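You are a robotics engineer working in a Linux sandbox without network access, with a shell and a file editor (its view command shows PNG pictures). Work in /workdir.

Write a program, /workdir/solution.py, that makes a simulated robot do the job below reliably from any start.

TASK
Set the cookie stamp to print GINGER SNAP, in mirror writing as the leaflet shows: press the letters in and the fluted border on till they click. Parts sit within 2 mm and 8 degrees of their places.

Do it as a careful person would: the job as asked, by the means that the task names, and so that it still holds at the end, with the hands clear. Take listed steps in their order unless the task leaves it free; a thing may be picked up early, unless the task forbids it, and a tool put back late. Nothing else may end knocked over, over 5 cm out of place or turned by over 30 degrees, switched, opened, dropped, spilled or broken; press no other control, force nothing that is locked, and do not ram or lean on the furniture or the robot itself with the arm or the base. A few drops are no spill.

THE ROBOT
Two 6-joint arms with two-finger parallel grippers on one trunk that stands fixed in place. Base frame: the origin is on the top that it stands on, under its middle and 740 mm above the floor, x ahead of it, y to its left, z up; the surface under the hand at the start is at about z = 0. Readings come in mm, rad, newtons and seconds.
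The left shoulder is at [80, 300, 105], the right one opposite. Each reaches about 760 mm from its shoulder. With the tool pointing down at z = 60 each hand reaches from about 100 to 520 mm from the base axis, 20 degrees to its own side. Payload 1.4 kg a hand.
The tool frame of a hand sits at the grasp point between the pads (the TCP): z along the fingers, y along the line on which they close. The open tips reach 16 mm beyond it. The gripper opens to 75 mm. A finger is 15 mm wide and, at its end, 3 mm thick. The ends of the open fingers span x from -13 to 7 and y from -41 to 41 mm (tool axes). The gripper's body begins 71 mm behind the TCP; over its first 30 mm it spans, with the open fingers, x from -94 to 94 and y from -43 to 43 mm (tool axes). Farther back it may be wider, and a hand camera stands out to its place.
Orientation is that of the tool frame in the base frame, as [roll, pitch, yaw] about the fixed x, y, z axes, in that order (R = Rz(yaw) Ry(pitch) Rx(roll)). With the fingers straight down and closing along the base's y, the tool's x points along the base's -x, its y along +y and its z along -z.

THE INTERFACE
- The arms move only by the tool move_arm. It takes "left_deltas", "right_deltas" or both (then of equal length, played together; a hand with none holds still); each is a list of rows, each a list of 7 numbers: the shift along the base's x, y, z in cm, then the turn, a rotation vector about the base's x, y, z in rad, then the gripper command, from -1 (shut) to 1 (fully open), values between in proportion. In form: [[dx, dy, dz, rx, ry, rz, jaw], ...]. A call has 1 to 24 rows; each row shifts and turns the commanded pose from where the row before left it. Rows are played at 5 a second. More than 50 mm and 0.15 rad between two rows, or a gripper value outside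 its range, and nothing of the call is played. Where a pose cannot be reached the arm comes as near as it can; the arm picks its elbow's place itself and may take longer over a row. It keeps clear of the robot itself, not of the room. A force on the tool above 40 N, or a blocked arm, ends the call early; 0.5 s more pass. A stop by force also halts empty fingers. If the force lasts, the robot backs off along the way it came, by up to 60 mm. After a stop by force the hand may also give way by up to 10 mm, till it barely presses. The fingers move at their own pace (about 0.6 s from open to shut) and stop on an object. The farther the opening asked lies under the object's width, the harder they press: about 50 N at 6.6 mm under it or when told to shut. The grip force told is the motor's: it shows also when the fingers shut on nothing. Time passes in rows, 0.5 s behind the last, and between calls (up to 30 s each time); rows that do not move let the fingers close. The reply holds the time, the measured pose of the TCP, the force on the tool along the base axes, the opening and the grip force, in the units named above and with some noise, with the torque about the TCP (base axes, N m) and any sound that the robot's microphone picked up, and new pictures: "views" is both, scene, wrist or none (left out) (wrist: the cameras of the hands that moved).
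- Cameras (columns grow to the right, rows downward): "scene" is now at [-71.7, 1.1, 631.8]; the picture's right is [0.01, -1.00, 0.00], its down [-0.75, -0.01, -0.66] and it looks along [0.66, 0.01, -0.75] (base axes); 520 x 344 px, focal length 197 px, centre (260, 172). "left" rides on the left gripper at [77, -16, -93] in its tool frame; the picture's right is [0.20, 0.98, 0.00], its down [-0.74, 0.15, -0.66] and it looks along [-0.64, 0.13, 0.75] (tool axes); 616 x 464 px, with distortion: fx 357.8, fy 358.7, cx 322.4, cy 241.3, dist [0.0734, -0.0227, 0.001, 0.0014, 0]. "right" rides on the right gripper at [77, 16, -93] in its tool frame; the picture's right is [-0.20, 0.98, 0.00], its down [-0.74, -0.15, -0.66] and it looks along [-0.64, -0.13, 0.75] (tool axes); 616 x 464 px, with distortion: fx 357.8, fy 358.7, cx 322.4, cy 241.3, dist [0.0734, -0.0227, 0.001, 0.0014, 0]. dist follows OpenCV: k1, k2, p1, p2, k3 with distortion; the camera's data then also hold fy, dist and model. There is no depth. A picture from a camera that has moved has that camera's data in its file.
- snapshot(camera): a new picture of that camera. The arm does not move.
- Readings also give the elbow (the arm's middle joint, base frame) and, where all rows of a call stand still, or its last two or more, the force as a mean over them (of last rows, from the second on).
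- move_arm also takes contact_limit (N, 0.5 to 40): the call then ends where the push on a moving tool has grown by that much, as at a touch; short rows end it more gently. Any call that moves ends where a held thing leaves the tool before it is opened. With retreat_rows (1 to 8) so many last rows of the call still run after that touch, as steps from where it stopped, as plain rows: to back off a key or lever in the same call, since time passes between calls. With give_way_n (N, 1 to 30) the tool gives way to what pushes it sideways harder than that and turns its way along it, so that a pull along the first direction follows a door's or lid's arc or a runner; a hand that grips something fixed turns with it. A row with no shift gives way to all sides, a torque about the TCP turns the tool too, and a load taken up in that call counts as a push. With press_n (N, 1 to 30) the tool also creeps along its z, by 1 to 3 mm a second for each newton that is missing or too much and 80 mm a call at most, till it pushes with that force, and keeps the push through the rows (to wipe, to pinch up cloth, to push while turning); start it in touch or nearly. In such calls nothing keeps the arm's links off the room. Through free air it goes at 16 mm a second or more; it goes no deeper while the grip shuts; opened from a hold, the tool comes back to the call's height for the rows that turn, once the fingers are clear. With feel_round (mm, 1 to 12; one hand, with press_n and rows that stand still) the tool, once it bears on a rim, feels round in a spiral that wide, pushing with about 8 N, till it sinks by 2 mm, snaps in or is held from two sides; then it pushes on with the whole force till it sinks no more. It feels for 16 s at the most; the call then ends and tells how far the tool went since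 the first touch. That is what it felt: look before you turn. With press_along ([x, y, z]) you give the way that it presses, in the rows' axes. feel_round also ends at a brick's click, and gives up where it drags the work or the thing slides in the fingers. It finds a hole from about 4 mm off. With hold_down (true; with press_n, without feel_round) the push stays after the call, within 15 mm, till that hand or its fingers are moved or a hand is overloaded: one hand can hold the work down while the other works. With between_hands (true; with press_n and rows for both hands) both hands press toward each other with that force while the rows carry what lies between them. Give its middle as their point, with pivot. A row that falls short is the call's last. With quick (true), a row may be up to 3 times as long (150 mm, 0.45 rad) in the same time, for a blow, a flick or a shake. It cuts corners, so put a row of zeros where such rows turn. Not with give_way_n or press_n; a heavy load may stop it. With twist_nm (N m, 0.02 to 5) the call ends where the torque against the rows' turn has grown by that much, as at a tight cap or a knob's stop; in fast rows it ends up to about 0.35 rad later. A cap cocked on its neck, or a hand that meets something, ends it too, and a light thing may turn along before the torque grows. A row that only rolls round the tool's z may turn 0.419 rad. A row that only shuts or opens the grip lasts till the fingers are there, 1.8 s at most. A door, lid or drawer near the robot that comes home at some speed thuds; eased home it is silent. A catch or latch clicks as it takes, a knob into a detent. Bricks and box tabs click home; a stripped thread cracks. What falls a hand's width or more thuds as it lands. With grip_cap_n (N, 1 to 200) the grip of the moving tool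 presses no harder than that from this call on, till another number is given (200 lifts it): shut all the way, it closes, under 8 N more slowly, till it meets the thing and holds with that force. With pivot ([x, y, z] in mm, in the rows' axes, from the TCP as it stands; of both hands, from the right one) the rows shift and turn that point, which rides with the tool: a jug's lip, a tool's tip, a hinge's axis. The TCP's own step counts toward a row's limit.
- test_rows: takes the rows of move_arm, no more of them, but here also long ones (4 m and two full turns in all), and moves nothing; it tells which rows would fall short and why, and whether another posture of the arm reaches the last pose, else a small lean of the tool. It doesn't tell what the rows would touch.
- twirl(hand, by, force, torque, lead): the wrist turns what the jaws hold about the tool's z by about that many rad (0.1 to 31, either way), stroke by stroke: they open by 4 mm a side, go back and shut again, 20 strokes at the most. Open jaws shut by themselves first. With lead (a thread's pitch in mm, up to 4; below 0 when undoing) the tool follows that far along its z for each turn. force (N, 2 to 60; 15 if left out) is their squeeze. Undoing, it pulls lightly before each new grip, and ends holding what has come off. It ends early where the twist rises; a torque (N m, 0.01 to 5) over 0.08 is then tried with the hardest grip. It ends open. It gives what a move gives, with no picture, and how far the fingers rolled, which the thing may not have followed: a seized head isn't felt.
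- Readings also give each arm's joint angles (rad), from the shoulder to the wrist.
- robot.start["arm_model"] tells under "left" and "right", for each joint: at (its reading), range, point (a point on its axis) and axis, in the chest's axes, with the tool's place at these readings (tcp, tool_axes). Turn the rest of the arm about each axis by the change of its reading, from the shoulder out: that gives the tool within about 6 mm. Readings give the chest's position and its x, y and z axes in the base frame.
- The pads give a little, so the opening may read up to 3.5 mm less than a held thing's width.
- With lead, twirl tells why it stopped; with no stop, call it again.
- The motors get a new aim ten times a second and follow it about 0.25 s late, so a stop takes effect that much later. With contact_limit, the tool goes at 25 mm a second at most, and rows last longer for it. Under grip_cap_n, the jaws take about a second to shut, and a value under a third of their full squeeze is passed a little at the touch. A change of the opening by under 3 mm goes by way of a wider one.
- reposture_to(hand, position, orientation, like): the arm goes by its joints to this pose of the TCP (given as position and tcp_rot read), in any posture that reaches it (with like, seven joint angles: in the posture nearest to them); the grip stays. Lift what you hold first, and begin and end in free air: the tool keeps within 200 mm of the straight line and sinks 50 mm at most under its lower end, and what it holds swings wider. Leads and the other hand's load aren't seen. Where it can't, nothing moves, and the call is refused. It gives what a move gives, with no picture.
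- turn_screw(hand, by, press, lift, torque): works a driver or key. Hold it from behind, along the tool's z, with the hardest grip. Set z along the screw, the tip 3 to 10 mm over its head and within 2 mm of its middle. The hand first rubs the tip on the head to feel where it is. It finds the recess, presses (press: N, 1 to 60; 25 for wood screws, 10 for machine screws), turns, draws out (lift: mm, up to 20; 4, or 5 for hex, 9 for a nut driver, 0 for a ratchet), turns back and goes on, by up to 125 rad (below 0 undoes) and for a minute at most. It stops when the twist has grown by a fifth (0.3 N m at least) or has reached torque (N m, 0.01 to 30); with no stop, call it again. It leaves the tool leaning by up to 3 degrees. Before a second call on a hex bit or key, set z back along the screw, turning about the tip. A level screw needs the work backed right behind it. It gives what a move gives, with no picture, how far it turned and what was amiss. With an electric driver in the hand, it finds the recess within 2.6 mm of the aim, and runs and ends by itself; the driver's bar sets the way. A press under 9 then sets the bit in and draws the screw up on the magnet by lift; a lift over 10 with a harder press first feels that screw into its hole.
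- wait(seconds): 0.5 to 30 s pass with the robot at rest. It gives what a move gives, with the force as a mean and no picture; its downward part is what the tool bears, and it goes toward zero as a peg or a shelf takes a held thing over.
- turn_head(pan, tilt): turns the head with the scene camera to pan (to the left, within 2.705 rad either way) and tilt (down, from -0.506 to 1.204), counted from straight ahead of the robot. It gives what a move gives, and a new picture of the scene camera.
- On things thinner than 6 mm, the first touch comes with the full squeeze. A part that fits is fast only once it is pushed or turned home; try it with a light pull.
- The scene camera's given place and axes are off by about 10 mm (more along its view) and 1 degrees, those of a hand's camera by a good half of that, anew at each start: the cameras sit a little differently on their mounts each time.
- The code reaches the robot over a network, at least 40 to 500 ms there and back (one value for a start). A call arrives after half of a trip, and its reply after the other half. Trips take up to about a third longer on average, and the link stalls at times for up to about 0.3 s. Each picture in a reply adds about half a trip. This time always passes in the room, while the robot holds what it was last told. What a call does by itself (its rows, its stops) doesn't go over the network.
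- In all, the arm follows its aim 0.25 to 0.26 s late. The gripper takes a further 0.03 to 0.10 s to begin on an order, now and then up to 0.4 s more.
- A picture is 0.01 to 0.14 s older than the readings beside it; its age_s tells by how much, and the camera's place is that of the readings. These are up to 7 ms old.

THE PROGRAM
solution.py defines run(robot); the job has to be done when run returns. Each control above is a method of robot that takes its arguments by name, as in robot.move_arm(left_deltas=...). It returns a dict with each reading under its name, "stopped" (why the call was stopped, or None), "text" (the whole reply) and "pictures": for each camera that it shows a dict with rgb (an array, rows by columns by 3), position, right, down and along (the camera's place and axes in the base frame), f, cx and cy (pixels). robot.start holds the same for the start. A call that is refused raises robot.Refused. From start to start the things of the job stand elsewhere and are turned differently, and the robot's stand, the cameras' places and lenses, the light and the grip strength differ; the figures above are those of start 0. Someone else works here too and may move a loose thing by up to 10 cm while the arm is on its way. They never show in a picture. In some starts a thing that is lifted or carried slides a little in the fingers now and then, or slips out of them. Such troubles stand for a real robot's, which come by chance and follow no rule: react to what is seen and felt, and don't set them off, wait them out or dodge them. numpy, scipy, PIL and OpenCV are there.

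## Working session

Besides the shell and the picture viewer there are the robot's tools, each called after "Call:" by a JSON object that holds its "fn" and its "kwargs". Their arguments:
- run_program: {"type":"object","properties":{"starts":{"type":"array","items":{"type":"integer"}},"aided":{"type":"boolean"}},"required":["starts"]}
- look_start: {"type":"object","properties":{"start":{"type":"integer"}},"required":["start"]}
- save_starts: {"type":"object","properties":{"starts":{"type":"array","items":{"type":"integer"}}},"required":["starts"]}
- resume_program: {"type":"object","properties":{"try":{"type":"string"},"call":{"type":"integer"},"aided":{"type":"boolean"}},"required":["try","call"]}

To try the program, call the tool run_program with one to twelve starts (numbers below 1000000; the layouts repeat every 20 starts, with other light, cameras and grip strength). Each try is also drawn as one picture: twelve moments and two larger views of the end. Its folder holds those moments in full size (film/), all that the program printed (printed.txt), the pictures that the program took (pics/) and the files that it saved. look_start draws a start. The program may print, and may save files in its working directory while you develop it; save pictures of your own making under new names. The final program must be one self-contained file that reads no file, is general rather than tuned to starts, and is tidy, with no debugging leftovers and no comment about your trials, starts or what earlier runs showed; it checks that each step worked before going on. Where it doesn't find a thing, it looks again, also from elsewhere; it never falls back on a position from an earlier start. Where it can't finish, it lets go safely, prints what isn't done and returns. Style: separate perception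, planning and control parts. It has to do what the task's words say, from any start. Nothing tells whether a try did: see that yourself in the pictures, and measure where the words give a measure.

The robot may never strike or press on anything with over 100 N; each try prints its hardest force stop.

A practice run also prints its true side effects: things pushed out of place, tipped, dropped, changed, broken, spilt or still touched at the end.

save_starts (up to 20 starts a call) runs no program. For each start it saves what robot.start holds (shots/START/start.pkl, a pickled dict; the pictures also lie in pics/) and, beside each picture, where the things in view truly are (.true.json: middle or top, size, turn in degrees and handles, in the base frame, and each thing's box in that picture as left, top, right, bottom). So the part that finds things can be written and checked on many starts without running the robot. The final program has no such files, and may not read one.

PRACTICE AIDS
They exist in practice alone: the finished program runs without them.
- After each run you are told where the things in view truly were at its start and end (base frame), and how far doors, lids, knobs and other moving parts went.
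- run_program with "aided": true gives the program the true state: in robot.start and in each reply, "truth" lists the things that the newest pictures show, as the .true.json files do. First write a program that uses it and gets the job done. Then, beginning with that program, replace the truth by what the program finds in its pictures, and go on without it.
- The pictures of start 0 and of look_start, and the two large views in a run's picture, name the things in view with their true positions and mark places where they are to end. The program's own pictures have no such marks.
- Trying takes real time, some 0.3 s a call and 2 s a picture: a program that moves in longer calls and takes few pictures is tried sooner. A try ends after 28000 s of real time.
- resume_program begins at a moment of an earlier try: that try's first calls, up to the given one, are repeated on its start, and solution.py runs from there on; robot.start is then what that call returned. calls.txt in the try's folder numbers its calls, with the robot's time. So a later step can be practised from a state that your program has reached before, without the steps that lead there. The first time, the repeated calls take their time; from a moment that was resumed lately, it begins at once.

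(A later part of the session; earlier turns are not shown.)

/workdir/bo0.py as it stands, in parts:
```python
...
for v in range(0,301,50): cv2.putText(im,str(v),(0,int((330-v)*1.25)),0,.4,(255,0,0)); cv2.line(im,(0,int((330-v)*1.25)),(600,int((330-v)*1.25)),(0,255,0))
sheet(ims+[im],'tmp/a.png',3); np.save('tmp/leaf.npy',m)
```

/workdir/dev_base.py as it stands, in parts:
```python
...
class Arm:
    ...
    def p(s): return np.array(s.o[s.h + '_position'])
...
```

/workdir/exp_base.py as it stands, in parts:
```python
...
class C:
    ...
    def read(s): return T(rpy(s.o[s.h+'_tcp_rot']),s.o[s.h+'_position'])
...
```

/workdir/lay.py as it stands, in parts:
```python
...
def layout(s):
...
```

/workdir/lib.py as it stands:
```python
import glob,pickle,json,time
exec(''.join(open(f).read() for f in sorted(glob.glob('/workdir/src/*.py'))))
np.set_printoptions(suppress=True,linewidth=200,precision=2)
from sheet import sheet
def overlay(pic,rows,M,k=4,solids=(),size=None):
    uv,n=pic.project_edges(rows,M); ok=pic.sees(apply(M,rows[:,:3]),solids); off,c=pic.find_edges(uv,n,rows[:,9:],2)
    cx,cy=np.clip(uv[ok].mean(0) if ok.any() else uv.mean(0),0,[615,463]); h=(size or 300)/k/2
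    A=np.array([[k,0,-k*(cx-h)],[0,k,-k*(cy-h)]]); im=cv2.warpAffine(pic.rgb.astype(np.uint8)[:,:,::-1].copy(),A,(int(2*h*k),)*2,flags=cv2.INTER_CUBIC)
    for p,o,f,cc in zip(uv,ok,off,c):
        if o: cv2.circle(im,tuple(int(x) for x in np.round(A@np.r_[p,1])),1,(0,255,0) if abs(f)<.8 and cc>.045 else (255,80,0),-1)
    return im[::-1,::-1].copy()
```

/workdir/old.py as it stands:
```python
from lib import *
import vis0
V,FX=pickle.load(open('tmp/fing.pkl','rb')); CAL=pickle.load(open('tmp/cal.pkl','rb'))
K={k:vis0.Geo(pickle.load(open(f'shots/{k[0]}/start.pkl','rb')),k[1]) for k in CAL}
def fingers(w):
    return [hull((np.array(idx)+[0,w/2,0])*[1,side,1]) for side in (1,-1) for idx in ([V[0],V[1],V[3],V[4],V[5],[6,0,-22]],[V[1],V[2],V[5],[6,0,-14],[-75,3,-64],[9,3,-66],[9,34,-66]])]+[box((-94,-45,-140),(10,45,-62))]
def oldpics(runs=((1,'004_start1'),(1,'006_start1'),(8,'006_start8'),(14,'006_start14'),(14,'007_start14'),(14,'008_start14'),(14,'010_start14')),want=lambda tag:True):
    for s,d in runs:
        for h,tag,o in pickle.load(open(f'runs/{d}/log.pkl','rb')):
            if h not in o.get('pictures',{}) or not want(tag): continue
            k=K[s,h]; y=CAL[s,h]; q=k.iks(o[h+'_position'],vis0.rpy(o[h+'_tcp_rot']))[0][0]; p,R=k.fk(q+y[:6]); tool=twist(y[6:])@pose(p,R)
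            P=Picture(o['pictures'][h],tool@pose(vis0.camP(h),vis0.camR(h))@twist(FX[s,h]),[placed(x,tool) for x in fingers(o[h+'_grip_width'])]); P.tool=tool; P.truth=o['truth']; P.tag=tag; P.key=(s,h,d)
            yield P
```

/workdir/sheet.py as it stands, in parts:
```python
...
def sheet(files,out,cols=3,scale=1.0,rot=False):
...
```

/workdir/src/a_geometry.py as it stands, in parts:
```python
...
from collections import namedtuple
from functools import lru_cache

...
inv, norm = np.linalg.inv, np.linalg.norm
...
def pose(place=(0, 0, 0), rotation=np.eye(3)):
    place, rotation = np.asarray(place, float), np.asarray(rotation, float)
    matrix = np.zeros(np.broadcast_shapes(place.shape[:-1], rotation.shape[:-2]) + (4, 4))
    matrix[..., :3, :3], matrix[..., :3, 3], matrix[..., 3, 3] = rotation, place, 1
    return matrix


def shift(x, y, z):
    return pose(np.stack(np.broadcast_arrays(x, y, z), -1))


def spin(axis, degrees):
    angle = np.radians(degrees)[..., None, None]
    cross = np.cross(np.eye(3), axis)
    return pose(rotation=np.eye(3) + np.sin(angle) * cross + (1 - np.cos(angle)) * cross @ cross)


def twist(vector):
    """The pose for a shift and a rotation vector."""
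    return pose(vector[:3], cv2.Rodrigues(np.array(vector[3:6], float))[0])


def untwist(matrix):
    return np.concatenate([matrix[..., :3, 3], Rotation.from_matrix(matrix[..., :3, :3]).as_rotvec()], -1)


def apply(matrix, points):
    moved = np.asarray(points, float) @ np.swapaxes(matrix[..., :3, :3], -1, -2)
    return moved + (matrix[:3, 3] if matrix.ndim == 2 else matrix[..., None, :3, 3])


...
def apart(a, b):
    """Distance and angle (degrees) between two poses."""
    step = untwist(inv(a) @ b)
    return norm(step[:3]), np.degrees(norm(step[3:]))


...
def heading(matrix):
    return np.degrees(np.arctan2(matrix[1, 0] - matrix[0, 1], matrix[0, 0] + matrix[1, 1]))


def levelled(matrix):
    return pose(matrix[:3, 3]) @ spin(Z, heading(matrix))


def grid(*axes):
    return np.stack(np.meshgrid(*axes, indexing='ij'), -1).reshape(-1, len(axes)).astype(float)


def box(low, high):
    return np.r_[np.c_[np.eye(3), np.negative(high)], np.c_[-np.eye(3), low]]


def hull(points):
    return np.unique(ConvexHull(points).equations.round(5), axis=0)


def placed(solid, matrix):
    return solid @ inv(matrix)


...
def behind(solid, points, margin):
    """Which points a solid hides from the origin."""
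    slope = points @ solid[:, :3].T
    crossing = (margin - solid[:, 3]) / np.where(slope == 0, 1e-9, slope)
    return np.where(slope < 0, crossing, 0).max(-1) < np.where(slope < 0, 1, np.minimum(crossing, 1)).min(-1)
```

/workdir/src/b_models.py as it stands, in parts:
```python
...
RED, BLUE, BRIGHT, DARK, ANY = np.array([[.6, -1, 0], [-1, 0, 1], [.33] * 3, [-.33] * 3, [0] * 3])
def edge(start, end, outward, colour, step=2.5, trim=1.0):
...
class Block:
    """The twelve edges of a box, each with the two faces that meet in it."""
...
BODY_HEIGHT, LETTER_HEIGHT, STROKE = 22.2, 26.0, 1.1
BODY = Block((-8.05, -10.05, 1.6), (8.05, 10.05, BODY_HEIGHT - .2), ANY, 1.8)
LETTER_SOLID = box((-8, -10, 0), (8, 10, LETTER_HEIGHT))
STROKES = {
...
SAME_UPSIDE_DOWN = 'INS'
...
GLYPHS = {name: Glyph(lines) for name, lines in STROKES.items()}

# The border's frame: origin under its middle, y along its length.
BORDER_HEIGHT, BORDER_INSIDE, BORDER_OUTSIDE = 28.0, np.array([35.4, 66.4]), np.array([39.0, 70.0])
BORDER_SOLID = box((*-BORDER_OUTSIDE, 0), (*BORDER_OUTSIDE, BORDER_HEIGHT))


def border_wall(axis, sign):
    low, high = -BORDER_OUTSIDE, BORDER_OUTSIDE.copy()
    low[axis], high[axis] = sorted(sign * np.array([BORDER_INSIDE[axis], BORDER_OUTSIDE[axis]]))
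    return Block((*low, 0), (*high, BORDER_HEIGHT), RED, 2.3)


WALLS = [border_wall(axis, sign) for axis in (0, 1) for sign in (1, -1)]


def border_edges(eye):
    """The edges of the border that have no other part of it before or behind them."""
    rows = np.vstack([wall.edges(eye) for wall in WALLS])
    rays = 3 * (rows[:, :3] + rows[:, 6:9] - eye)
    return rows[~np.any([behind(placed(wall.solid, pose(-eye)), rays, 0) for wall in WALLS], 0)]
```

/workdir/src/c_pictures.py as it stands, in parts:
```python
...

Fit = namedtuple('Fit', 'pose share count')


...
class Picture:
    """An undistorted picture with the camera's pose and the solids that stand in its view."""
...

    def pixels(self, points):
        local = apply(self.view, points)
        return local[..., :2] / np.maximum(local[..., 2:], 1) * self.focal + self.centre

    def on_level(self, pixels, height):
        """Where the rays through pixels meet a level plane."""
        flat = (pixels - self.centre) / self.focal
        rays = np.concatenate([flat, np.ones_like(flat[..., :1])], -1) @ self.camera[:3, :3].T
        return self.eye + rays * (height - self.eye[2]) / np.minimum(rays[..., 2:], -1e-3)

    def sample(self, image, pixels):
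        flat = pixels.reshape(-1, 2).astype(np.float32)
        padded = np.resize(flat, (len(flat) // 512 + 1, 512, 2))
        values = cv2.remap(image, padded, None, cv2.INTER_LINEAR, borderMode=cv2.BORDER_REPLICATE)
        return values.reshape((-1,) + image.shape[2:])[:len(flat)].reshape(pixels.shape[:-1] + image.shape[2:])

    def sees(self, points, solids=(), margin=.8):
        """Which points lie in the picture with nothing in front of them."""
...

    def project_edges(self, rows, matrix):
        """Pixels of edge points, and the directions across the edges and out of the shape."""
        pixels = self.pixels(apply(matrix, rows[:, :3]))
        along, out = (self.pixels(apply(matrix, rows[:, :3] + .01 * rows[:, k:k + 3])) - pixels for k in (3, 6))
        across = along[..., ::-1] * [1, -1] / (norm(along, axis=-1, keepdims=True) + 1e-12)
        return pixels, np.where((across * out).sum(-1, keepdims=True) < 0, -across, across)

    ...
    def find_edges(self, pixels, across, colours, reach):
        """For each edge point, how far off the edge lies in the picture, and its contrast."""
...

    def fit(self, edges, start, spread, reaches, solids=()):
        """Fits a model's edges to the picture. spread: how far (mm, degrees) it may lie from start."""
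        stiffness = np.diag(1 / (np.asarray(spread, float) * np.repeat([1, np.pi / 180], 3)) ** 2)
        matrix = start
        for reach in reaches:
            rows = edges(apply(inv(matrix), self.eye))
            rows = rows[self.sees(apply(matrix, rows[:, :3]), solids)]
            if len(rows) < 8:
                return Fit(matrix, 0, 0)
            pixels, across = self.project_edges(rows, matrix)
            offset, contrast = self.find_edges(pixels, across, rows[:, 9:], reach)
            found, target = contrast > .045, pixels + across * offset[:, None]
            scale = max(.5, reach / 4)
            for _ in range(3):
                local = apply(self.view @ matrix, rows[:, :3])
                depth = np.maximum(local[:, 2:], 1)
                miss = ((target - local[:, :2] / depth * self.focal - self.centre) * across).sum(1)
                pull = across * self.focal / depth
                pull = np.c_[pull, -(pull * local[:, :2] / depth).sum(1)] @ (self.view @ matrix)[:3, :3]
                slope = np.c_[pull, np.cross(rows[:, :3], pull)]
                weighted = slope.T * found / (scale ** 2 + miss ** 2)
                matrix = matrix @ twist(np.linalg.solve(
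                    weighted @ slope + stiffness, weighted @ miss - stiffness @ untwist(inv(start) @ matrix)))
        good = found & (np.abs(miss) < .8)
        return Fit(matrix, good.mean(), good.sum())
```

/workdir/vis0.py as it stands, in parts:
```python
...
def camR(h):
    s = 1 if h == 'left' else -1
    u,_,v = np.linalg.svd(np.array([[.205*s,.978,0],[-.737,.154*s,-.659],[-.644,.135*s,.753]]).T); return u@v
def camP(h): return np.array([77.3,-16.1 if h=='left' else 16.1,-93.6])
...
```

View /workdir/tmp/scenes0.png

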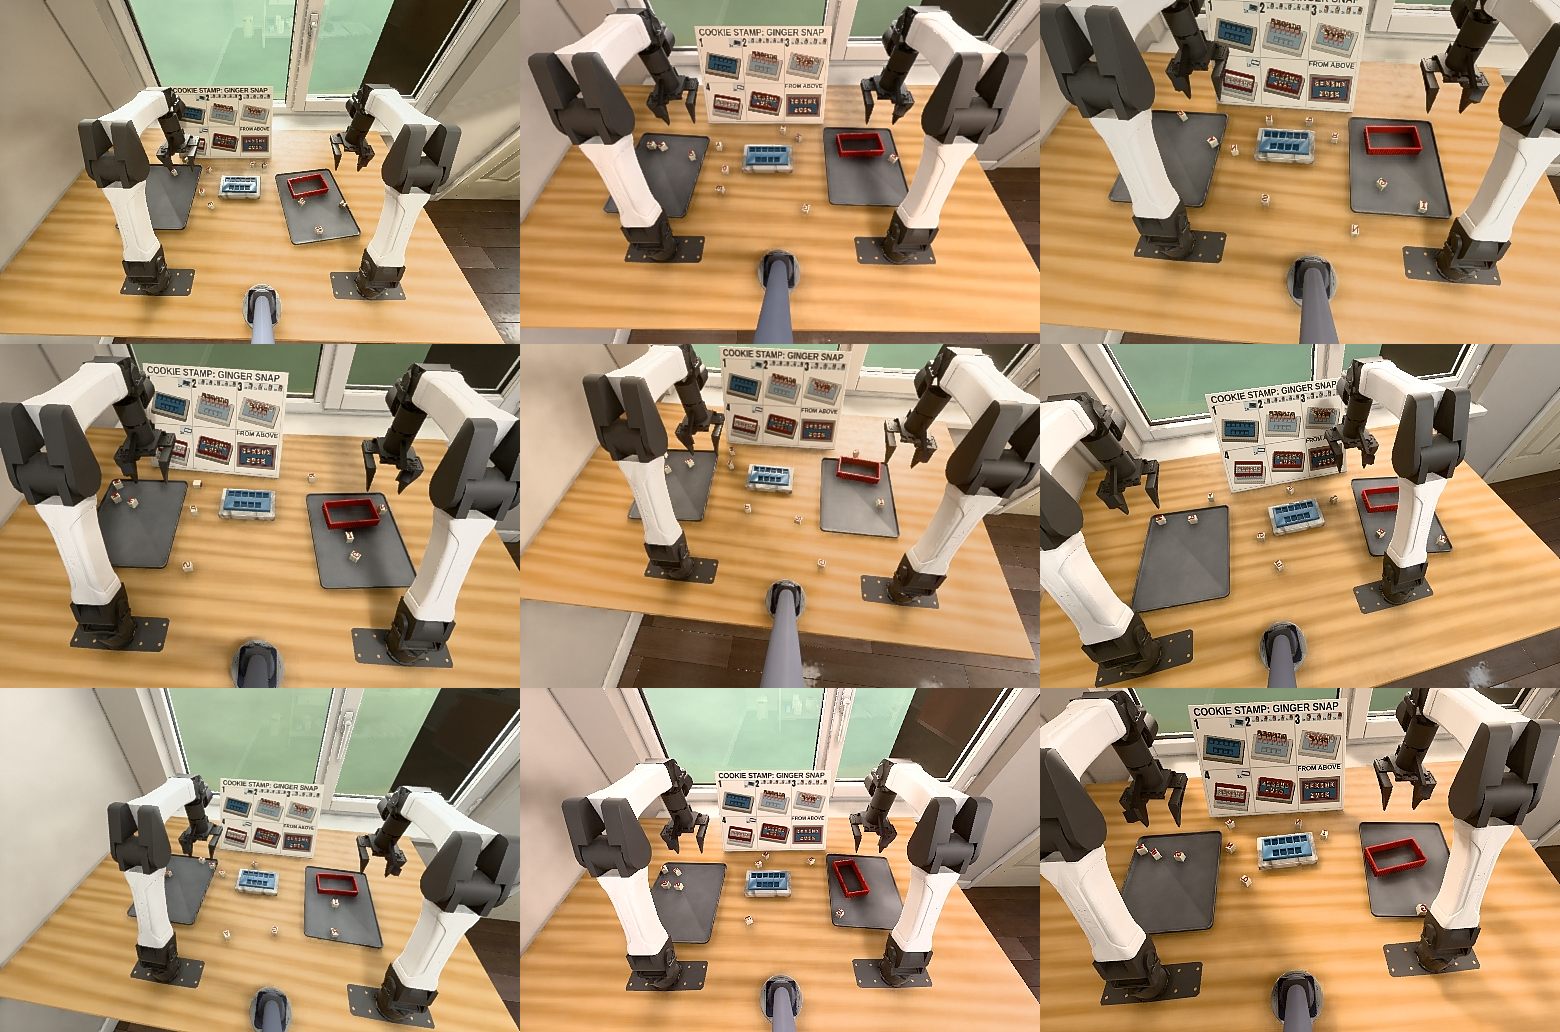

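```bash
cd /workdir; cat > v0.py <<'E'
from old import *
import collections
P=list(oldpics())
print(len(P)); print(collections.Counter((p.key,p.tag.split()[0][:5]) for p in P))
ims=[]
idx=np.linspace(0,len(P)-1,12).astype(int)
for i in idx:
    im=P[i].rgb.astype(np.uint8)[::-1,::-1,::-1].copy(); cv2.putText(im,f'{i} {P[i].tag}',(4,20),0,.6,(0,255,0),2); ims.append(im)
sheet(ims,'tmp/a.png',4,.7)
E
python v0.py; rm tmp/gl1.pkl tmp/letobs.pkl
```

```text
169
Counter({((1, 'right', '006_start1'), 'stamp'): 12, ((1, 'left', '006_start1'), 'stamp'): 11, ((14, 'right', '006_start14'), 'stamp'): 11, ((8, 'right', '006_start8'), 'stamp'): 10, ((14, 'left', '006_start14'), 'stamp'): 10, ((14, 'left', '008_start14'), 'hover'): 10, ((14, 'left', '008_start14'), 'step'): 10, ((8, 'left', '006_start8'), 'stamp'): 8, ((1, 'left', '004_start1'), 'st'): 6, ((14, 'left', '007_start14'), 'step'): 6, ((1, 'left', '004_start1'), 'grip'): 4, ((14, 'left', '008_start14'), 'pull'): 4, ((1, 'left', '006_start1'), 'lette'): 3, ((1, 'left', '006_start1'), 'grip'): 3, ((1, 'right', '006_start1'), 'borde'): 3, ((1, 'right', '006_start1'), 'grip'): 3, ((8, 'left', '006_start8'), 'lette'): 3, ((8, 'left', '006_start8'), 'grip'): 3, ((8, 'right', '006_start8'), 'borde'): 3, ((8, 'right', '006_start8'), 'grip'): 3, ((14, 'left', '006_start14'), 'grip'): 3, ((14, 'right', '006_start14'), 'lette'): 3, ((14, 'right', '006_start14'), 'borde'): 3, ((14, 'right', '006_start14'), 'grip'): 3, ((14, 'left', '006_start14'), 'lette'): 2, ((14, 'right', '010_start14'), 'hover'): 2, ((1, 'left', '004_start1'), 'a'): 1, ((1, 'left', '004_start1'), 'g'): 1, ((1, 'left', '004_start1'), 'e'): 1, ((1, 'left', '004_start1'), 's'): 1, ((1, 'left', '004_start1'), 'p'): 1, ((1, 'left', '004_start1'), '->[25'): 1, ((1, 'left',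 '006_start1'), 'parke'): 1, ((1, 'right', '006_start1'), 'lette'): 1, ((1, 'right', '006_start1'), 'parke'): 1, ((8, 'left', '006_start8'), 'parke'): 1, ((8, 'right', '006_start8'), 'lette'): 1, ((8, 'right', '006_start8'), 'parke'): 1, ((14, 'left', '006_start14'), 'parke'): 1, ((14, 'right', '006_start14'), 'parke'): 1, ((14, 'left', '007_start14'), 'near'): 1, ((14, 'left', '007_start14'), 'down'): 1, ((14, 'left', '007_start14'), 'grip'): 1, ((14, 'left', '007_start14'), 'lift'): 1, ((14, 'left', '007_start14'), 'carry'): 1, ((14, 'left', '007_start14'), 'hover'): 1, ((14, 'left', '008_start14'), 'rest'): 1, ((14, 'right', '010_start14'), 'near'): 1, ((14, 'right', '010_start14'), 'down'): 1, ((14, 'right', '010_start14'), 'grip'): 1, ((14, 'right', '010_start14'), 'lift'): 1, ((14, 'right', '010_start14'), 'carry'): 1, ((14, 'right', '010_start14'), 'feel'): 1})
```

View /workdir/tmp/a.png

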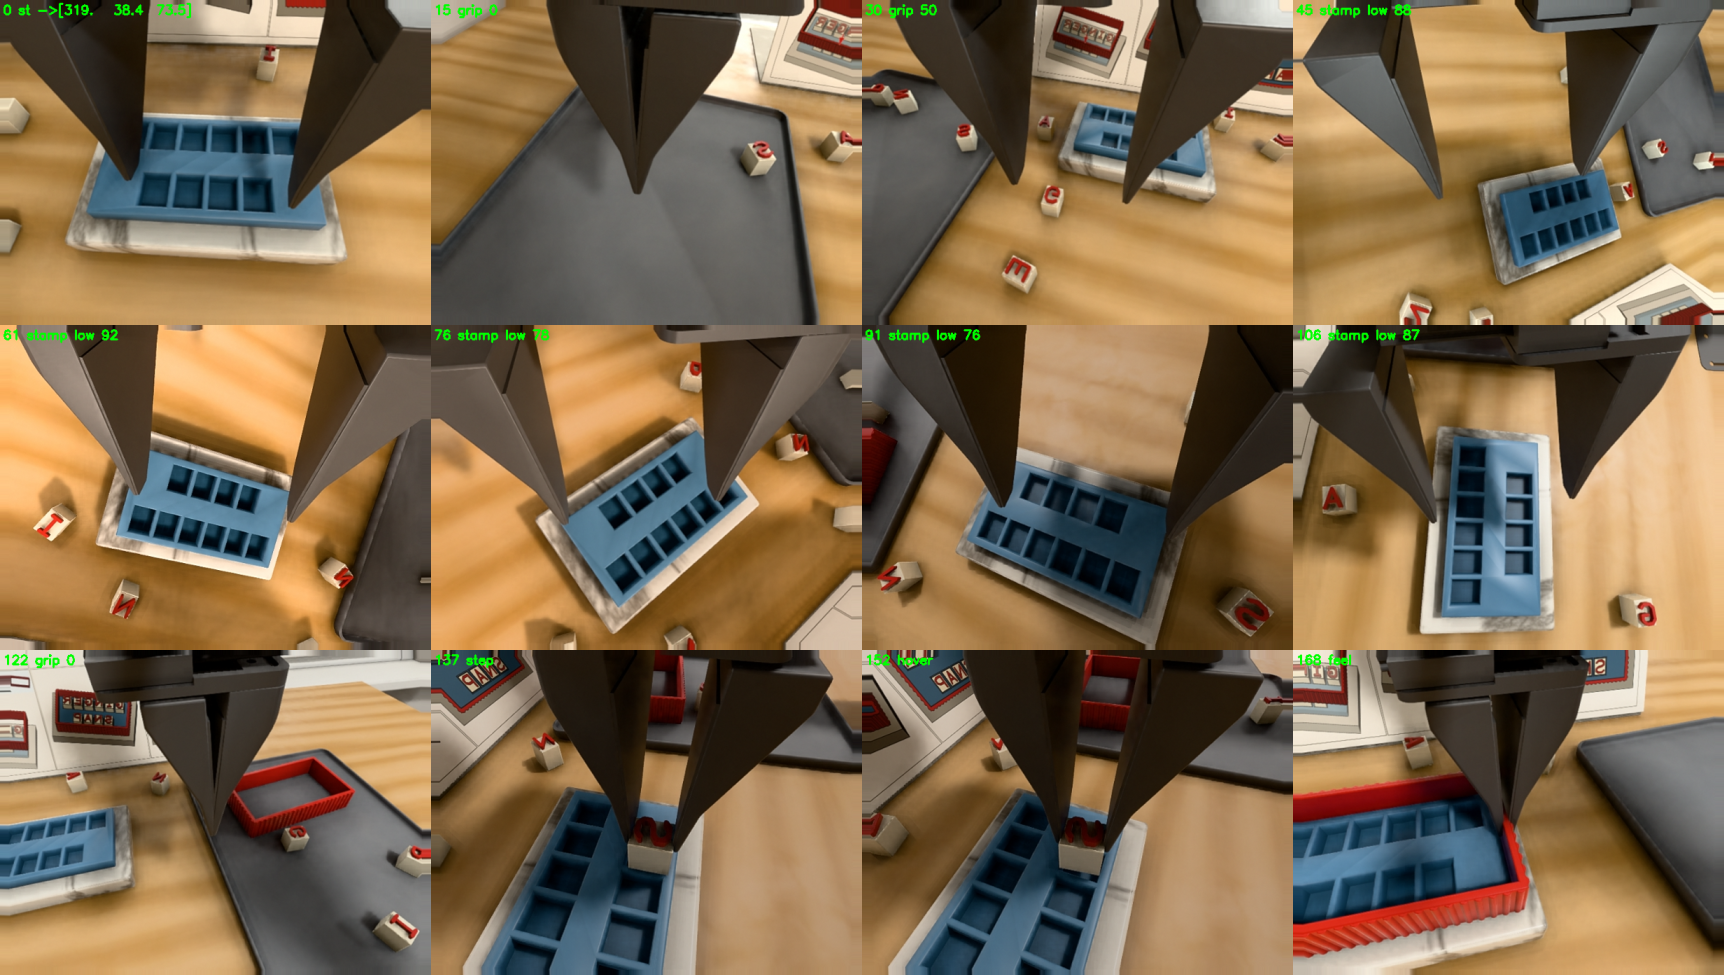

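```bash
cd /workdir; python - <<'E'
s=open('src/b_models.py').read()
s=s[:s.index("# The border's frame")]
s=s.replace('''BODY = Block(''','''MIDDLE, SIGN = np.array([0, 0, 12.]), np.array([0, 0, 24.1])
BODY = Block(''').replace('''LETTER_SOLID = box((-8, -10, 0), (8, 10, LETTER_HEIGHT))''','''LETTER = Block((-8, -10, 0), (8, 10, LETTER_HEIGHT), ANY, 8)''')
s+='''# The border's frame: origin under its middle, y along its length.
BORDER_HEIGHT, HOLE_HALF, WALL_MIDDLE = 28.0, np.array([35.3, 66.2]), np.array([37.2, 68.2])
BORDER = Block((-39.4, -70.4, 1.2), (39.4, 70.4, 29.7), RED, 2.3)
HOLE = Block((*-HOLE_HALF, 4.6), (*HOLE_HALF, BORDER_HEIGHT), RED, 2.3)
WALLS = [box((-39, -70, 0), (-35.4, 70, 28)), box((35.4, -70, 0), (39, 70, 28)),
         box((-39, -70, 0), (39, -66.4, 28)), box((-39, 66.4, 0), (39, 70, 28))]


def rectangle(half, height, step):
    corners = np.c_[np.multiply(half, [(1, 1), (-1, 1), (-1, -1), (1, -1)]), [height] * 4]
    return np.vstack([np.linspace(a, b, round(norm(b - a) / step), endpoint=False)
                      for a, b in zip(corners, np.roll(corners, 1, 0))])


def border_edges(eye):
    """The border's outline and that of the opening through it."""
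    rims = HOLE.points[HOLE.points[:, 5] == 0] * np.r_[[1] * 6, -1, -1, 0, 1, 1, 1]
    other = HOLE.corners[:2, 2].sum() - rims[:, 2:3]
    through = eye + (rims[:, :3] - eye) * (other - eye[2]) / (rims[:, 2:3] - eye[2])
    return np.r_[BORDER.edges(eye), rims[(np.abs(through[:, :2]) < HOLE_HALF - .5).all(1)]]


# The stamp's frame: origin on the middle of its blue plate, x toward the row of six sockets.
STAMP_HEIGHT, SOCKET_DEPTH, SOCKET_HALF = 34.0, 10.0, np.array([10.4, 8.4])
PLATE = Block((-34.86, -65.91, -9.84), (34.86, 65.91, 0), BLUE, 3)
FOOT = box((-50, -80, -STAMP_HEIGHT), (50, 80, -10))
TEXT = 'GINGERSNAP'
SEATS = [shift(x, 20 * i - 10 * (count - 1), -SOCKET_DEPTH) @ spin(Z, -90)
         for x, count in ((19, 6), (-19, 4)) for i in range(count)]
BORDER_SEAT = shift(0, 0, -12)
UNDER_SIGN = box((-8, -10, 0), (8, 10, BODY_HEIGHT - 1.2))


def stamp_edges(eye, filled):
    """The plate's outline, the near rims of the empty sockets and the signs in the filled ones."""
    rows = [PLATE.edges(eye)]
    for socket, seat in enumerate(SEATS):
        if socket in filled:
            sign = GLYPHS[TEXT[socket]].edges(apply(inv(seat), eye))
            sign = sign[sign[:, 9:].any(1)][::2]
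            rows.append(np.c_[apply(seat, sign[:, :3]), sign[:, 3:6] @ seat[:3, :3].T,
                              sign[:, 6:9] @ seat[:3, :3].T, sign[:, 9:]])
            continue
        centre, half = seat[:3, 3] * [1, 1, 0], np.r_[SOCKET_HALF, 0]
        for out in (X, -X, Y, -Y):
            middle, run = centre + out * half, np.cross(Z, out) * half
            if (eye - middle) @ out > -3:
                rows.append(edge(middle - run, middle + run, -out, BRIGHT, 3.2, 1.5))
    rows = np.vstack(rows)
    for socket in filled:
        rows = rows[~behind(placed(UNDER_SIGN, pose(-eye) @ SEATS[socket]), rows[:, :3] - eye, .8)]
    return rows


# The leaflet's frame: origin under the middle of its front edge, x to the back. It leans back.
LEAFLET_SOLID = hull([(x, y, z) for y in (-212, 212) for x, z in ((0, 0), (153, 267), (195, 0))])
LEAFLET_INK = np.array([[' .+#'.index(cell) for cell in row] for row in (
    '...... ..  .... ... ', '     +. ...... .. ..', '                    ', '.++.    +++.  ...   ',
    '.####+ .++++. .++++.', '+####+ .+++.. ..++. ', '..+++. .....   .... ', '                    ',
    '.    .        .. ...', ' ..    .#++.  ......', '.++++. +####+.#####+', '.+++++ #####+.#####+',
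    '.++##. ..++#..#####+', '.....         ......', '....................')], float).ravel()
LEAFLET_CELLS = apply(spin(Y, 30), grid(np.arange(290, 0, -20), np.arange(190, -200, -20), [0])[:, ::-1])

# The hand, in the tool's frame. FINGER: corners of one finger, y counted from its inner face.
DOWN, TIP, JAW_OPEN = spin(Y, 180), 14.0, 75.0
FINGER = np.array([(6.42, 2.36, 15.04), (6.69, 7.19, -13.04), (7.01, 22.44, -50), (4.88, .03, 14.54),
                   (-6.42, -.35, 12.34), (-37.34, 1.32, -22), (6, 0, -22), (6, 0, -14), (-75, 3, -64),
                   (9, 3, -66), (9, 34, -66)])
PALM = np.r_[grid([-94, -47, 0, 47, 94], [-43, 0, 43], [-71]), grid([-94, 0, 100], [-43, 43], [-105]),
             grid([-50, 50], [-45, 45], [-150, -210])]


def fingers(opening):
    return [(FINGER + Y * opening / 2) * [1, side, 1] for side in (1, -1)]


def finger_edges(opening):
    return np.vstack([edge(corners[a], corners[b], Y * side * out, DARK, 2.2, 1.5)
                      for corners, side in zip(fingers(opening), (1, -1))
                      for a, b, out in ((0, 1, 1), (1, 2, 1), (3, 4, -1), (4, 5, -1))])


@lru_cache
def hand_solids(opening):
    """What hides things from the hand's own camera."""
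    pieces = [0, 1, 3, 4, 5, 6], [1, 2, 5, 7, 8, 9, 10]
    return [hull(corners[piece]) for corners in fingers(opening) for piece in pieces] + [
        box((-94, -45, -140), (10, 45, -62))]


def hand_points(opening):
    """Points on the hand that must keep clear of things; the fingers come first."""
    return np.vstack([np.linspace(corners[a], corners[b], count) for corners in fingers(opening)
                      for a, b, count in ((0, 1, 4), (1, 2, 3), (4, 5, 5), (5, 8, 3), (3, 4, 2))] + [PALM])


'''
open('src/b_models.py','w').write(s)

s=open('src/c_pictures.py').read()
s=s.replace('''Fit = namedtuple('Fit', 'pose share count')
''','''CELL = 2.5
TABLE = np.stack(np.meshgrid(np.arange(20, 700, CELL), np.arange(-700, 700, CELL), [0.], indexing='ij'), -1)[:, :, 0]


class Fit(namedtuple('Fit', 'pose share count')):
    """A fitted pose, with the share and the number of edge points that the picture bears out."""

    @property
    def merit(self):
        return self.count * self.share ** 2
''')
s=s.replace('''    def pixels(self, points):''','''    @cached_property
    def red(self):
        red, green, blue = cv2.split(self.rgb)
        return np.clip((red + blue - 2 * green) / (red + green + blue + 30) / .18 - .1, 0, 1)

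    @cached_property
    def warmth(self):
        """Below zero on the blue plate, well above it on wood."""
        red, _, blue = cv2.split(cv2.GaussianBlur(self.rgb, (0, 0), 1))
        return (red - blue) / (red + blue + 20)

    def distance(self, point):
        return norm(point - self.eye)

    def scale(self, point):
        """Pixels to the mm at a point."""
        return self.focal[0] / max(apply(self.view, point)[2], 50)

    def pixels(self, points):''')
s=s.replace('''    def project_edges(''','''    def open_to(self, height, solids=(), margin=2):
        """A mask of the pixels whose rays get down to a level."""
        rows, columns = self.valid.shape
        pixels = np.stack(np.meshgrid(np.arange(1.5, columns, 4), np.arange(1.5, rows, 4)), -1)
        seen = self.sees(self.on_level(pixels, height), solids, margin).astype(np.float32)
        return (cv2.resize(seen, (columns, rows)) > .7) * self.valid.astype(np.float32)

    def from_above(self, image, height):
        """An image laid out on the cells of the table, as if all it shows were at that height."""
        return self.sample(image, self.pixels(TABLE + Z * height))

    def project_edges(''')
s=s[:s.index("    def fit(self")]+'''    def rate(self, edges, start, poses, solids=(), width=1.0):
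        """How well a model's edges, as they look at start, meet the picture's at each of some poses."""
        rows = edges(apply(inv(start), self.eye))
        rows = rows[self.sees(apply(start, rows[:, :3]), solids)]
        if len(rows) < 8:
            return np.zeros(len(poses))
        rows = rows[::len(rows) // 160 + 1]
        across = self.project_edges(rows, start)[1] * max(1.5, width * self.scale(start[:3, 3]))
        pixels = self.pixels(apply(poses, rows[:, :3]))
        inner, outer = (self.sample(self.rgb, pixels + side * across) for side in (-1, 1))
        return np.clip(self.contrast(inner, outer, rows[:, 9:]), -.1, .25).mean(1)

    def fit(self, edges, start, spread, reach, solids=(), axes=np.eye(3), prior=None):
        """Fits a model's edges to those within reach (mm) in the picture.

        spread tells how far (mm, degrees) along and about the axes it may lie from the prior pose.
        """
        matrix, prior = start, start if prior is None else prior
        weights = np.kron(np.eye(2), axes.T @ prior[:3, :3]) / np.r_[spread[:3], np.radians(spread[3:])][:, None]
        stiffness, widest = weights.T @ weights, reach * self.scale(start[:3, 3])
        for span in [round(r) for r in widest * .65 ** np.arange(8) if r > 2.5] + [2, 2]:
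            rows = edges(apply(inv(matrix), self.eye))
            rows = rows[self.sees(apply(matrix, rows[:, :3]), solids)]
            if len(rows) < 8:
                return Fit(matrix, 0, 0)
            pixels, across = self.project_edges(rows, matrix)
            offset, contrast = self.find_edges(pixels, across, rows[:, 9:], span)
            found, target = contrast > .045, pixels + across * offset[:, None]
            for _ in range(3):
                local = apply(self.view @ matrix, rows[:, :3])
                depth = np.maximum(local[:, 2:], 1)
                miss = ((target - local[:, :2] / depth * self.focal - self.centre) * across).sum(1)
                pull = across * self.focal / depth
                pull = np.c_[pull, -(pull * local[:, :2] / depth).sum(1)] @ (self.view @ matrix)[:3, :3]
                slope = np.c_[pull, np.cross(rows[:, :3], pull)]
                weighted = slope.T * found / ((span / 4) ** 2 + miss ** 2)
                matrix = matrix @ twist(np.linalg.solve(
                    weighted @ slope + stiffness, weighted @ miss - stiffness @ untwist(inv(prior) @ matrix)))
        good = found & (np.abs(miss) < 1)
        return Fit(matrix, good.mean(), good.sum())


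'''
open('src/c_pictures.py','w').write(s)
s=open('src/a_geometry.py').read()
s=s.replace("from functools import lru_cache","from functools import cached_property, lru_cache, partial")
s=s.replace('''def box(low''','''def steps(reach, step):
    return np.arange(-reach, reach + step / 2, step)


def nudges(reach, step, turn=0, turn_step=1):
    """Level shifts and turns on a grid."""
    x, y, degrees = grid(steps(reach, step), steps(reach, step), steps(turn, turn_step)).T
    return shift(x, y, 0) @ spin(Z, degrees)


def box(low''')
s=s.replace('''def levelled(matrix):
    return pose(matrix[:3, 3]) @ spin(Z, heading(matrix))''','''def levelled(matrix, height=None):
    return shift(*matrix[:2, 3], matrix[2, 3] if height is None else height) @ spin(Z, heading(matrix))''')
open('src/a_geometry.py','w').write(s)
E
cat > src/d_finders.py <<'E'
def climb(rate, best, *stages):
    """Searches level poses on ever finer grids. Returns the best and its rating."""
    for stage in stages:
        poses = best @ nudges(*stage)
        ratings = rate(poses)
        best = poses[ratings.argmax()]
    return best, ratings.max()


def peaks(image, size, least):
    """Places on the table where an image from above, smoothed over size (mm), peaks."""
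    smooth = cv2.GaussianBlur(image, (0, 0), size / CELL / 3)
    top = (smooth > least) & (smooth == cv2.dilate(smooth, np.ones((round(size / CELL) | 1,) * 2)))
    return TABLE[top][np.argsort(-smooth[top])]


def find_mount(shots, mount, opening):
    """Where a hand's camera sits, from the fingers in the mean of its pictures."""
    mean = Picture({**shots[0], 'rgb': np.mean([shot['rgb'] for shot in shots], 0)}, np.eye(4))
    rows, start = finger_edges(opening), inv(mount)
    poses = pose(grid(steps(14, 1.4), steps(14, 1.4), steps(20, 4))) @ start
    best = poses[mean.rate(lambda eye: rows, start, poses, width=1.5).argmax()]
    fit = mean.fit(lambda eye: rows, best, (6, 6, 10, .6, .6, .6), 2.5, prior=start)
    return inv(fit.pose) if fit.share > .45 else mount


def find_leaflet(picture, near, *stages):
    """Matches the leaflet's pattern of ink. Returns its pose and the correlation."""
    free = picture.open_to(0)
    blur = partial(cv2.GaussianBlur, ksize=(0, 0), sigmaX=min(6 * picture.scale(apply(near, (60, 0, 100))), 12))
    dark = -blur(picture.rgb.mean(2) * free) / (blur(free) + 1e-3)
    both = np.dstack([dark, free])

    def rate(poses):
        values, seen = np.moveaxis(picture.sample(both, picture.pixels(apply(poses, LEAFLET_CELLS))), -1, 0)
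        count = seen.sum(1, keepdims=True) + 1e-6
        a, b = ((v - (v * seen).sum(1, keepdims=True) / count) * seen for v in (values, LEAFLET_INK))
        return (a * b).sum(1) / (norm(a, axis=1) * norm(b, axis=1) + 1e-6) * np.minimum(count[:, 0] / 70, 1)

    return climb(rate, near, *stages)


def spot_stamp(picture, solids):
    """The rough pose of the largest blue patch, or None."""
    blue, free = np.clip((-picture.warmth - .06) / .08, 0, 1), picture.open_to(STAMP_HEIGHT, solids)
    found = peaks(picture.from_above(blue * free, STAMP_HEIGHT), 90, .12)
    if not len(found):
        return None
    inside = grid(steps(30, 10), steps(60, 12), [-5])
    around = np.r_[rectangle((43, 74), -5, 12), rectangle((55, 86), -5, 12)]
    image, weights = (blue - .25) * free, np.repeat([1, -1], [len(inside), len(around)])

    def rate(poses):
        return picture.sample(image, picture.pixels(apply(poses, np.r_[inside, around]))) @ weights

    return climb(rate, pose(found[0] + Z * STAMP_HEIGHT), (50, 10, 90, 12), (9, 3, 9, 3))[0]


def lock_on(picture, edges, start, spread, solids):
    """Fits a level thing that lies within about 8 mm of start."""
    best, _ = climb(lambda poses: picture.rate(edges, start, poses, solids, 1.2), start, (8, 2, 4.5, 1.5))
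    return picture.fit(edges, best, spread, 3, solids)


def find_stamp(picture, near, filled, solids, slack=1.0):
    """The best fit of the stamp, starting from where it was and from where blue shows."""
    edges, spread = partial(stamp_edges, filled=filled), np.multiply((6, 6, 3, 1, 1, 4), slack)
    starts, spotted = [levelled(near, STAMP_HEIGHT)], spot_stamp(picture, solids)
    if spotted is not None:
        if len(filled) < 4:
            spotted = picture.fit(PLATE.edges, spotted, spread, 10, solids).pose
        starts += [spotted, spotted @ spin(Z, 180)]
    fits = [lock_on(picture, edges, start, spread, solids) for start in starts]
    return max(fits, key=lambda fit: fit.merit * (1 if apart(fit.pose, near)[1] < 90 else .85))


def find_border(picture, near, solids, masked):
    """The best fit of the border, starting from where it was and from where much red shows."""
    spread = (6, 6, 3, 1.5, 1.5, 4)
    fits = [] if near is None else [lock_on(picture, border_edges, near, spread, solids)]
    if fits and fits[0].share > .75 and fits[0].count > 120:
        return fits[0]
    free = picture.open_to(BORDER_HEIGHT, [*solids, *masked])
    rims = np.vstack([rectangle(WALL_MIDDLE, height, 12) for height in (4, BORDER_HEIGHT - 2)])
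    for place in peaks(picture.from_above(picture.red * free, 18), 120, .07)[:1]:
        image = cv2.GaussianBlur((picture.red - .25) * free, (0, 0), 2.5 * picture.scale(place))
        best, _ = climb(lambda poses: picture.sample(image, picture.pixels(apply(poses, rims))).mean(1),
                        pose(place + 3 * Z), (63, 7, 90, 9), (6, 2, 8, 2))
        fits.append(lock_on(picture, border_edges, best, spread, solids))
    return max(fits, key=lambda fit: fit.merit, default=Fit(None, 0, 0))


SIGN_STEP, SIGN_SIZE, SIGN_SLIDE = .75, 37, 7
SIGN_GRID = SIGN_STEP * grid(*[steps(SIGN_SIZE // 2, 1)] * 2, [0])
SIGN_KEYS = [(name, turn) for name in GLYPHS for turn in range(0, 180 if name in SAME_UPSIDE_DOWN else 360, 10)]
SIGN_MASKS = np.float32([np.clip(.5 - GLYPHS[name].distance(apply(spin(Z, -turn), SIGN_GRID)[:, :2]), 0, 1)
                         for name, turn in SIGN_KEYS]).reshape(-1, SIGN_SIZE, SIGN_SIZE)


def likeness(picture, free, name, matrix):
    """How well a glyph at a pose covers the red there (1: fully), and what share of it is in view."""
    points, eye = grid(steps(10, .6), steps(12, .6), [SIGN[2]]), apply(inv(matrix), picture.eye)
    smear = np.outer(np.linspace(-1.9, 1.9, 5), eye[:2] / max(eye[2] - SIGN[2], 1))
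    distance = GLYPHS[name].distance(points[:, None, :2] + smear).min(1)
    pixels = picture.pixels(apply(matrix, points))
    model, seen = np.clip(.5 - distance * picture.scale(matrix[:3, 3]) / 2.5, 0, 1), picture.sample(free, pixels)
    red = picture.sample(picture.red, pixels)
    return 2 * (red * model) @ seen / ((red ** 2 + model ** 2) @ seen + 1e-6), model @ seen / model.sum()


def read_letter(picture, free, pixel, level, solids):
    """Reads an upright letter whose red lies about a pixel. Returns its name, fit, likeness and share in view."""
    centre = picture.on_level(pixel, level + SIGN[2])
    span = steps(SIGN_SIZE // 2 + SIGN_SLIDE, 1)
    pixels = picture.pixels(centre + SIGN_STEP * grid(span, span, [0])).reshape(len(span), -1, 2)
    seen, red = (np.lib.stride_tricks.sliding_window_view(picture.sample(image, pixels), (SIGN_SIZE,) * 2)
                 .reshape(-1, SIGN_SIZE ** 2) for image in (free, picture.red * free))
    sight = (picture.eye - centre)[:2] / (picture.eye - centre)[2]
    masks = np.max([np.roll(SIGN_MASKS, np.round(sight * rise / SIGN_STEP).astype(int), (1, 2))
                    for rise in np.linspace(-1.9, 1.9, 5)], 0).reshape(len(SIGN_KEYS), -1)
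    match = 2 * masks @ red.T / (masks ** 2 @ seen.T + (red ** 2).sum(1) + 20)
    slides, tried, readings = SIGN_STEP * grid(*[steps(SIGN_SLIDE, 1)] * 2, [0]), [], []
    for index in np.argsort(-match.max(1))[:30]:
        name, turn = SIGN_KEYS[index]
        if len(tried) > 3 or match[index].max() < match.max() - .08:
            break
        if not any(name == other and abs((turn - angle + 180) % 360 - 180) < 40 for other, angle in tried):
            tried.append((name, turn))
            start = pose(centre + slides[match[index].argmax()] - SIGN) @ spin(Z, turn)
            fit = picture.fit(GLYPHS[name].edges, start, (4, 4, 2, .7, .7, 8), 1.6, solids)
            readings.append((name, fit, *likeness(picture, free, name, fit.pose)))
    return max(readings, key=lambda reading: reading[2] + .2 * reading[1].share)


E
cat > t3.py <<'E'
from old import *
from lay import layout
import sys
def truthpose(t,kind):
    c=np.array(t['centre'],float)
    if kind=='st': return pose(c+[0,0,17])@spin(Z,t['yaw']+90)
    if kind=='bo': return pose(c-[0,0,14])@spin(Z,t['yaw']+90)
    if kind=='lf': return shift(c[0],c[1],0)@spin(Z,t['yaw']+90)@shift(-96,0,0)
    return pose(c-[0,0,13])@spin(Z,t['yaw'])
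if __name__=='__main__':
  for s in sorted(int(f.split('/')[1]) for f in glob.glob('shots/*/start.pkl')):
    st=pickle.load(open(f'shots/{s}/start.pkl','rb')); p=Picture(st['pictures']['scene']); L=layout(s%20); g=lambda n:[t for t in L if n in t['name']][0]
    t0=time.time(); lf,c=find_leaflet(p,shift(560,0,0),(320,20,0),(30,10,15,5),(8,4,4,2)); t1=time.time()
    sp=spot_stamp(p,[placed(LEAFLET_SOLID,lf)]); t2=time.time()
    d=lambda A,B:untwist(inv(A)@B)[[0,1,5]]*[1,1,57]
    m=[]
    for h in ('left','right'):
        m0=pose(vis0.camP(h),vis0.camR(h)); mm=find_mount([st['pictures'][h]],m0,st[h+'_grip_width']); m.append(norm(apply(inv(mm),[0,0,10])-apply(inv(m0@twist(FX[s,h])),[0,0,10])))
    print(s,d(truthpose(g('leaflet'),'lf'),lf).round(),round(c,2),d(truthpose(g('stamp block'),'st'),sp).round(),np.round(m,1),'%.2f %.2f %.2f'%(t1-t0,t2-t1,time.time()-t2))
E
python t3.py
```

```text
0 [ 2. -7. -1.] 0.82 [ 0. -3. -3.] [0.2 0.2] 0.05 0.03 0.18
1 [-7. 12.  0.] 0.95 [-5. 10.  0.] [0.2 0.4] 0.03 0.03 0.17
2 [ -5. -18.  -1.] 0.85 [ -7. -15.   0.] [0.1 0.4] 0.03 0.03 0.17
3 [-14.  14.  -1.] 0.83 [-10.  16.   1.] [0.4 0.4] 0.03 0.03 0.17
4 [19. 12.  1.] 0.95 [13. 15.  0.] [0.2 0.3] 0.03 0.03 0.16
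5 [14.  0.  0.] 0.83 [ 5. -0.  0.] [0.6 0.8] 0.03 0.03 0.17
6 [0. 3. 0.] 0.96 [0. 5. 0.] [0.3 0.4] 0.03 0.03 0.17
7 [-11.   2.  -1.] 0.95 [-9.  0.  0.] [0.3 0.6] 0.03 0.03 0.17
8 [ 21. -11.  -1.] 0.91 [  9. -15.  -3.] [0.2 0.5] 0.03 0.03 0.17
9 [  7. -17.  -1.] 0.94 [11. -9.  0.] [0.4 0.4] 0.03 0.03 0.18
10 [16.  0.  1.] 0.92 [8. 2. 0.] [0.8 0.2] 0.03 0.03 0.17
11 [25. -4.  1.] 0.9 [23.  0.  0.] [0.6 0.3] 0.03 0.03 0.17
12 [15.  8.  0.] 0.89 [15.  4.  0.] [0.3 0.2] 0.03 0.03 0.17
13 [-16.  10.  -3.] 0.8 [-12.  10.   0.] [0.4 0.2] 0.03 0.03 0.18
14 [-13. -18.   3.] 0.88 [ -7. -15.   0.] [0.2 0.5] 0.03 0.03 0.17
15 [-4.  2.  2.] 0.95 [-7.  3.  0.] [0.2 0.2] 0.03 0.03 0.17
16 [-5. 13. -6.] 0.64 [-1. 12. -3.] [0.5 0.5] 0.03 0.03 0.17
17 [-12.  -1.   1.] 0.86 [3. 3. 0.] [0.5 0.6] 0.03 0.03 0.17
18 [ 5. 16. -2.] 0.94 [ 3. 16.  0.] [0.6 0.4] 0.03 0.03 0.17
19 [-13.  13.   1.] 0.94 [-7. 13.  0.] [0.3 0.7] 0.03 0.03 0.17
21 [-7.  0.  0.] 0.94 [-6.  2.  0.] [0.2 0.5] 0.03 0.03 0.16
23 [ 2.  2. -3.] 0.89 [-1. -4. -2.] [0.5 0.2] 0.03 0.03 0.16
25 [-24. -20.   2.] 0.87 [-20. -20.   0.] [0.3 0.3] 0.03 0.03 0.16
27 [15.  7. -1.] 0.95 [13.  7.  0.] [0.2 0.5] 0.03 0.03 0.16
29 [ 1. 11. -1.] 0.95 [0. 7. 0.] [0.2 0.4] 0.03 0.03 0.16
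31 [-5. -5. -1.] 0.88 [-5. -3.  0.] [0.3 0.5] 0.03 0.03 0.16
32 [ -5. -12.   0.] 0.87 [  4. -11.   0.] [0.4 0.3] 0.03 0.03 0.16
33 [ 23. -16.  -0.] 0.81 [ 21. -13.   0.] [0.3 0.5] 0.03 0.03 0.16
35 [-32. -12.   0.] 0.92 [-27.  -8.   0.] [0.4 0.3] 0.03 0.03 0.17
36 [16. -6. -1.] 0.66 [18. -5.  0.] [0.3 0.2] 0.03 0.03 0.17Traceback (most recent call last):
  File "/workdir/t3.py", line 19, in <module>
    print(s,d(truthpose(g('leaflet'),'lf'),lf).round(),round(c,2),d(truthpose(g('stamp block'),'st'),sp).round(),np.round(m,1),'%.2f %.2f %.2f'%(t1-t0,t2-t1,time.time()-t2))
                                                                  ~^^^^^^^^^^^^^^^^^^^^^^^^^^^^^^^^^^^^^
  File "/workdir/t3.py", line 15, in <lambda>
    d=lambda A,B:untwist(inv(A)@B)[[0,1,5]]*[1,1,57]
                         ~~~~~~^~
ValueError: matmul: Input operand 1 does not have enough dimensions (has 0, gufunc core with signature (n?,k),(k,m?)->(n?,m?) requires 1)
```

```bash
cd /workdir; cat > t4.py <<'E'
from t3 import *
ims=[]
for s in sorted(int(f.split('/')[1]) for f in glob.glob('shots/*/start.pkl')):
    st=pickle.load(open(f'shots/{s}/start.pkl','rb')); p=Picture(st['pictures']['scene']); L=layout(s%20); g=lambda n:[t for t in L if n in t['name']][0]
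    M=truthpose(g('stamp block'),'st'); w=p.sample(p.warmth,p.pixels(apply(M,grid(steps(60,3),steps(90,3),[0]))))
    o=[np.percentile(Picture(st['pictures'][h]).warmth[20:440:4,20:600:4],[2,50,80]) for h in ('left','right')]
    print(s,np.percentile(w,[3,15,25,85]),*o)
    if s in (38,16,43): ims.append(cv2.resize(p.rgb.astype(np.uint8)[:,:,::-1],None,fx=1.2,fy=1.2))
sheet(ims,'tmp/a.png',3)
E
python t4.py
```

```text
0 [-0.14 -0.07 -0.05  0.18] [0.05 0.2  0.4 ] [0.04 0.24 0.34]
1 [-0.29 -0.22 -0.17  0.31] [0.02 0.18 0.35] [-0.02  0.18  0.31]
2 [-0.34 -0.19 -0.14  0.39] [0.04 0.19 0.39] [0.03 0.24 0.34]
3 [-0.27 -0.19 -0.17  0.31] [-0.02  0.11  0.32] [0.01 0.28 0.36]
4 [-0.16 -0.1  -0.07  0.23] [-0.09  0.22  0.36] [0.06 0.22 0.35]
5 [-0.26 -0.18 -0.16  0.27] [0.07 0.28 0.42] [0.03 0.27 0.45]
6 [-0.21 -0.17 -0.15  0.21] [0.   0.19 0.28] [0.   0.2  0.28]
7 [-0.31 -0.21 -0.16  0.36] [0.03 0.16 0.37] [0.07 0.24 0.37]
8 [-0.33 -0.21 -0.18  0.34] [0.07 0.28 0.42] [0.06 0.26 0.41]
9 [-0.34 -0.2  -0.15  0.37] [0.06 0.23 0.4 ] [0.08 0.29 0.44]
10 [-0.11 -0.06 -0.05  0.17] [0.03 0.19 0.34] [0.08 0.25 0.37]
11 [-0.24 -0.19 -0.17  0.25] [0.04 0.23 0.37] [0.   0.19 0.31]
12 [-0.18 -0.15 -0.14  0.26] [0.02 0.22 0.33] [-0.22  0.24  0.33]
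13 [-0.2  -0.15 -0.13  0.27] [0.03 0.19 0.35] [-0.    0.16  0.26]
14 [-0.32 -0.24 -0.21  0.33] [0.02 0.21 0.36] [-0.01  0.24  0.32]
15 [-0.25 -0.18 -0.16  0.26] [0.01 0.15 0.29] [0.01 0.18 0.29]
16 [-0.14 -0.07 -0.04  0.18] [0.   0.2  0.32] [-0.39  0.24  0.4 ]
17 [-0.35 -0.24 -0.19  0.23] [-0.06  0.03  0.26] [-0.09  0.06  0.24]
18 [-0.18 -0.11 -0.09  0.09] [-0.04  0.1   0.3 ] [-0.03  0.18  0.35]
19 [-0.2  -0.16 -0.15  0.22] [0.06 0.25 0.32] [-0.    0.2   0.28]
21 [-0.21 -0.16 -0.14  0.29] [0.03 0.19 0.33] [0.05 0.24 0.33]
23 [-0.14 -0.07 -0.04  0.3 ] [0.06 0.2  0.4 ] [0.1  0.27 0.41]
25 [-0.37 -0.21 -0.16  0.52] [0.   0.25 0.41] [0.03 0.36 0.52]
27 [-0.29 -0.23 -0.2   0.27] [0.05 0.26 0.39] [0.03 0.28 0.38]
29 [-0.35 -0.27 -0.23  0.27] [-0.04  0.1   0.32] [-0.03  0.22  0.3 ]
31 [-0.41 -0.29 -0.25  0.21] [-0.03  0.14  0.31] [-0.02  0.16  0.35]
32 [-0.18 -0.14 -0.13  0.23] [-0.01  0.2   0.31] [-0.19  0.22  0.32]
33 [-0.18 -0.14 -0.13  0.31] [0.02 0.21 0.32] [0.   0.2  0.27]
35 [-0.24 -0.17 -0.14  0.26] [0.01 0.17 0.31] [0.01 0.17 0.34]
36 [-0.27 -0.18 -0.16  0.26] [0.02 0.29 0.36] [-0.39  0.29  0.4 ]
38 [-0.08 -0.05 -0.04  0.28] [0.09 0.22 0.42] [0.05 0.27 0.41]
43 [-0.22 -0.16 -0.14  0.24] [-0.08  0.09  0.21] [0.04 0.22 0.31]
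55 [-0.21 -0.18 -0.16  0.3 ] [-0.01  0.16  0.32] [0.01 0.21 0.33]
56 [-0.3  -0.22 -0.17  0.24] [-0.02  0.21  0.31] [-0.41  0.19  0.3 ]
```

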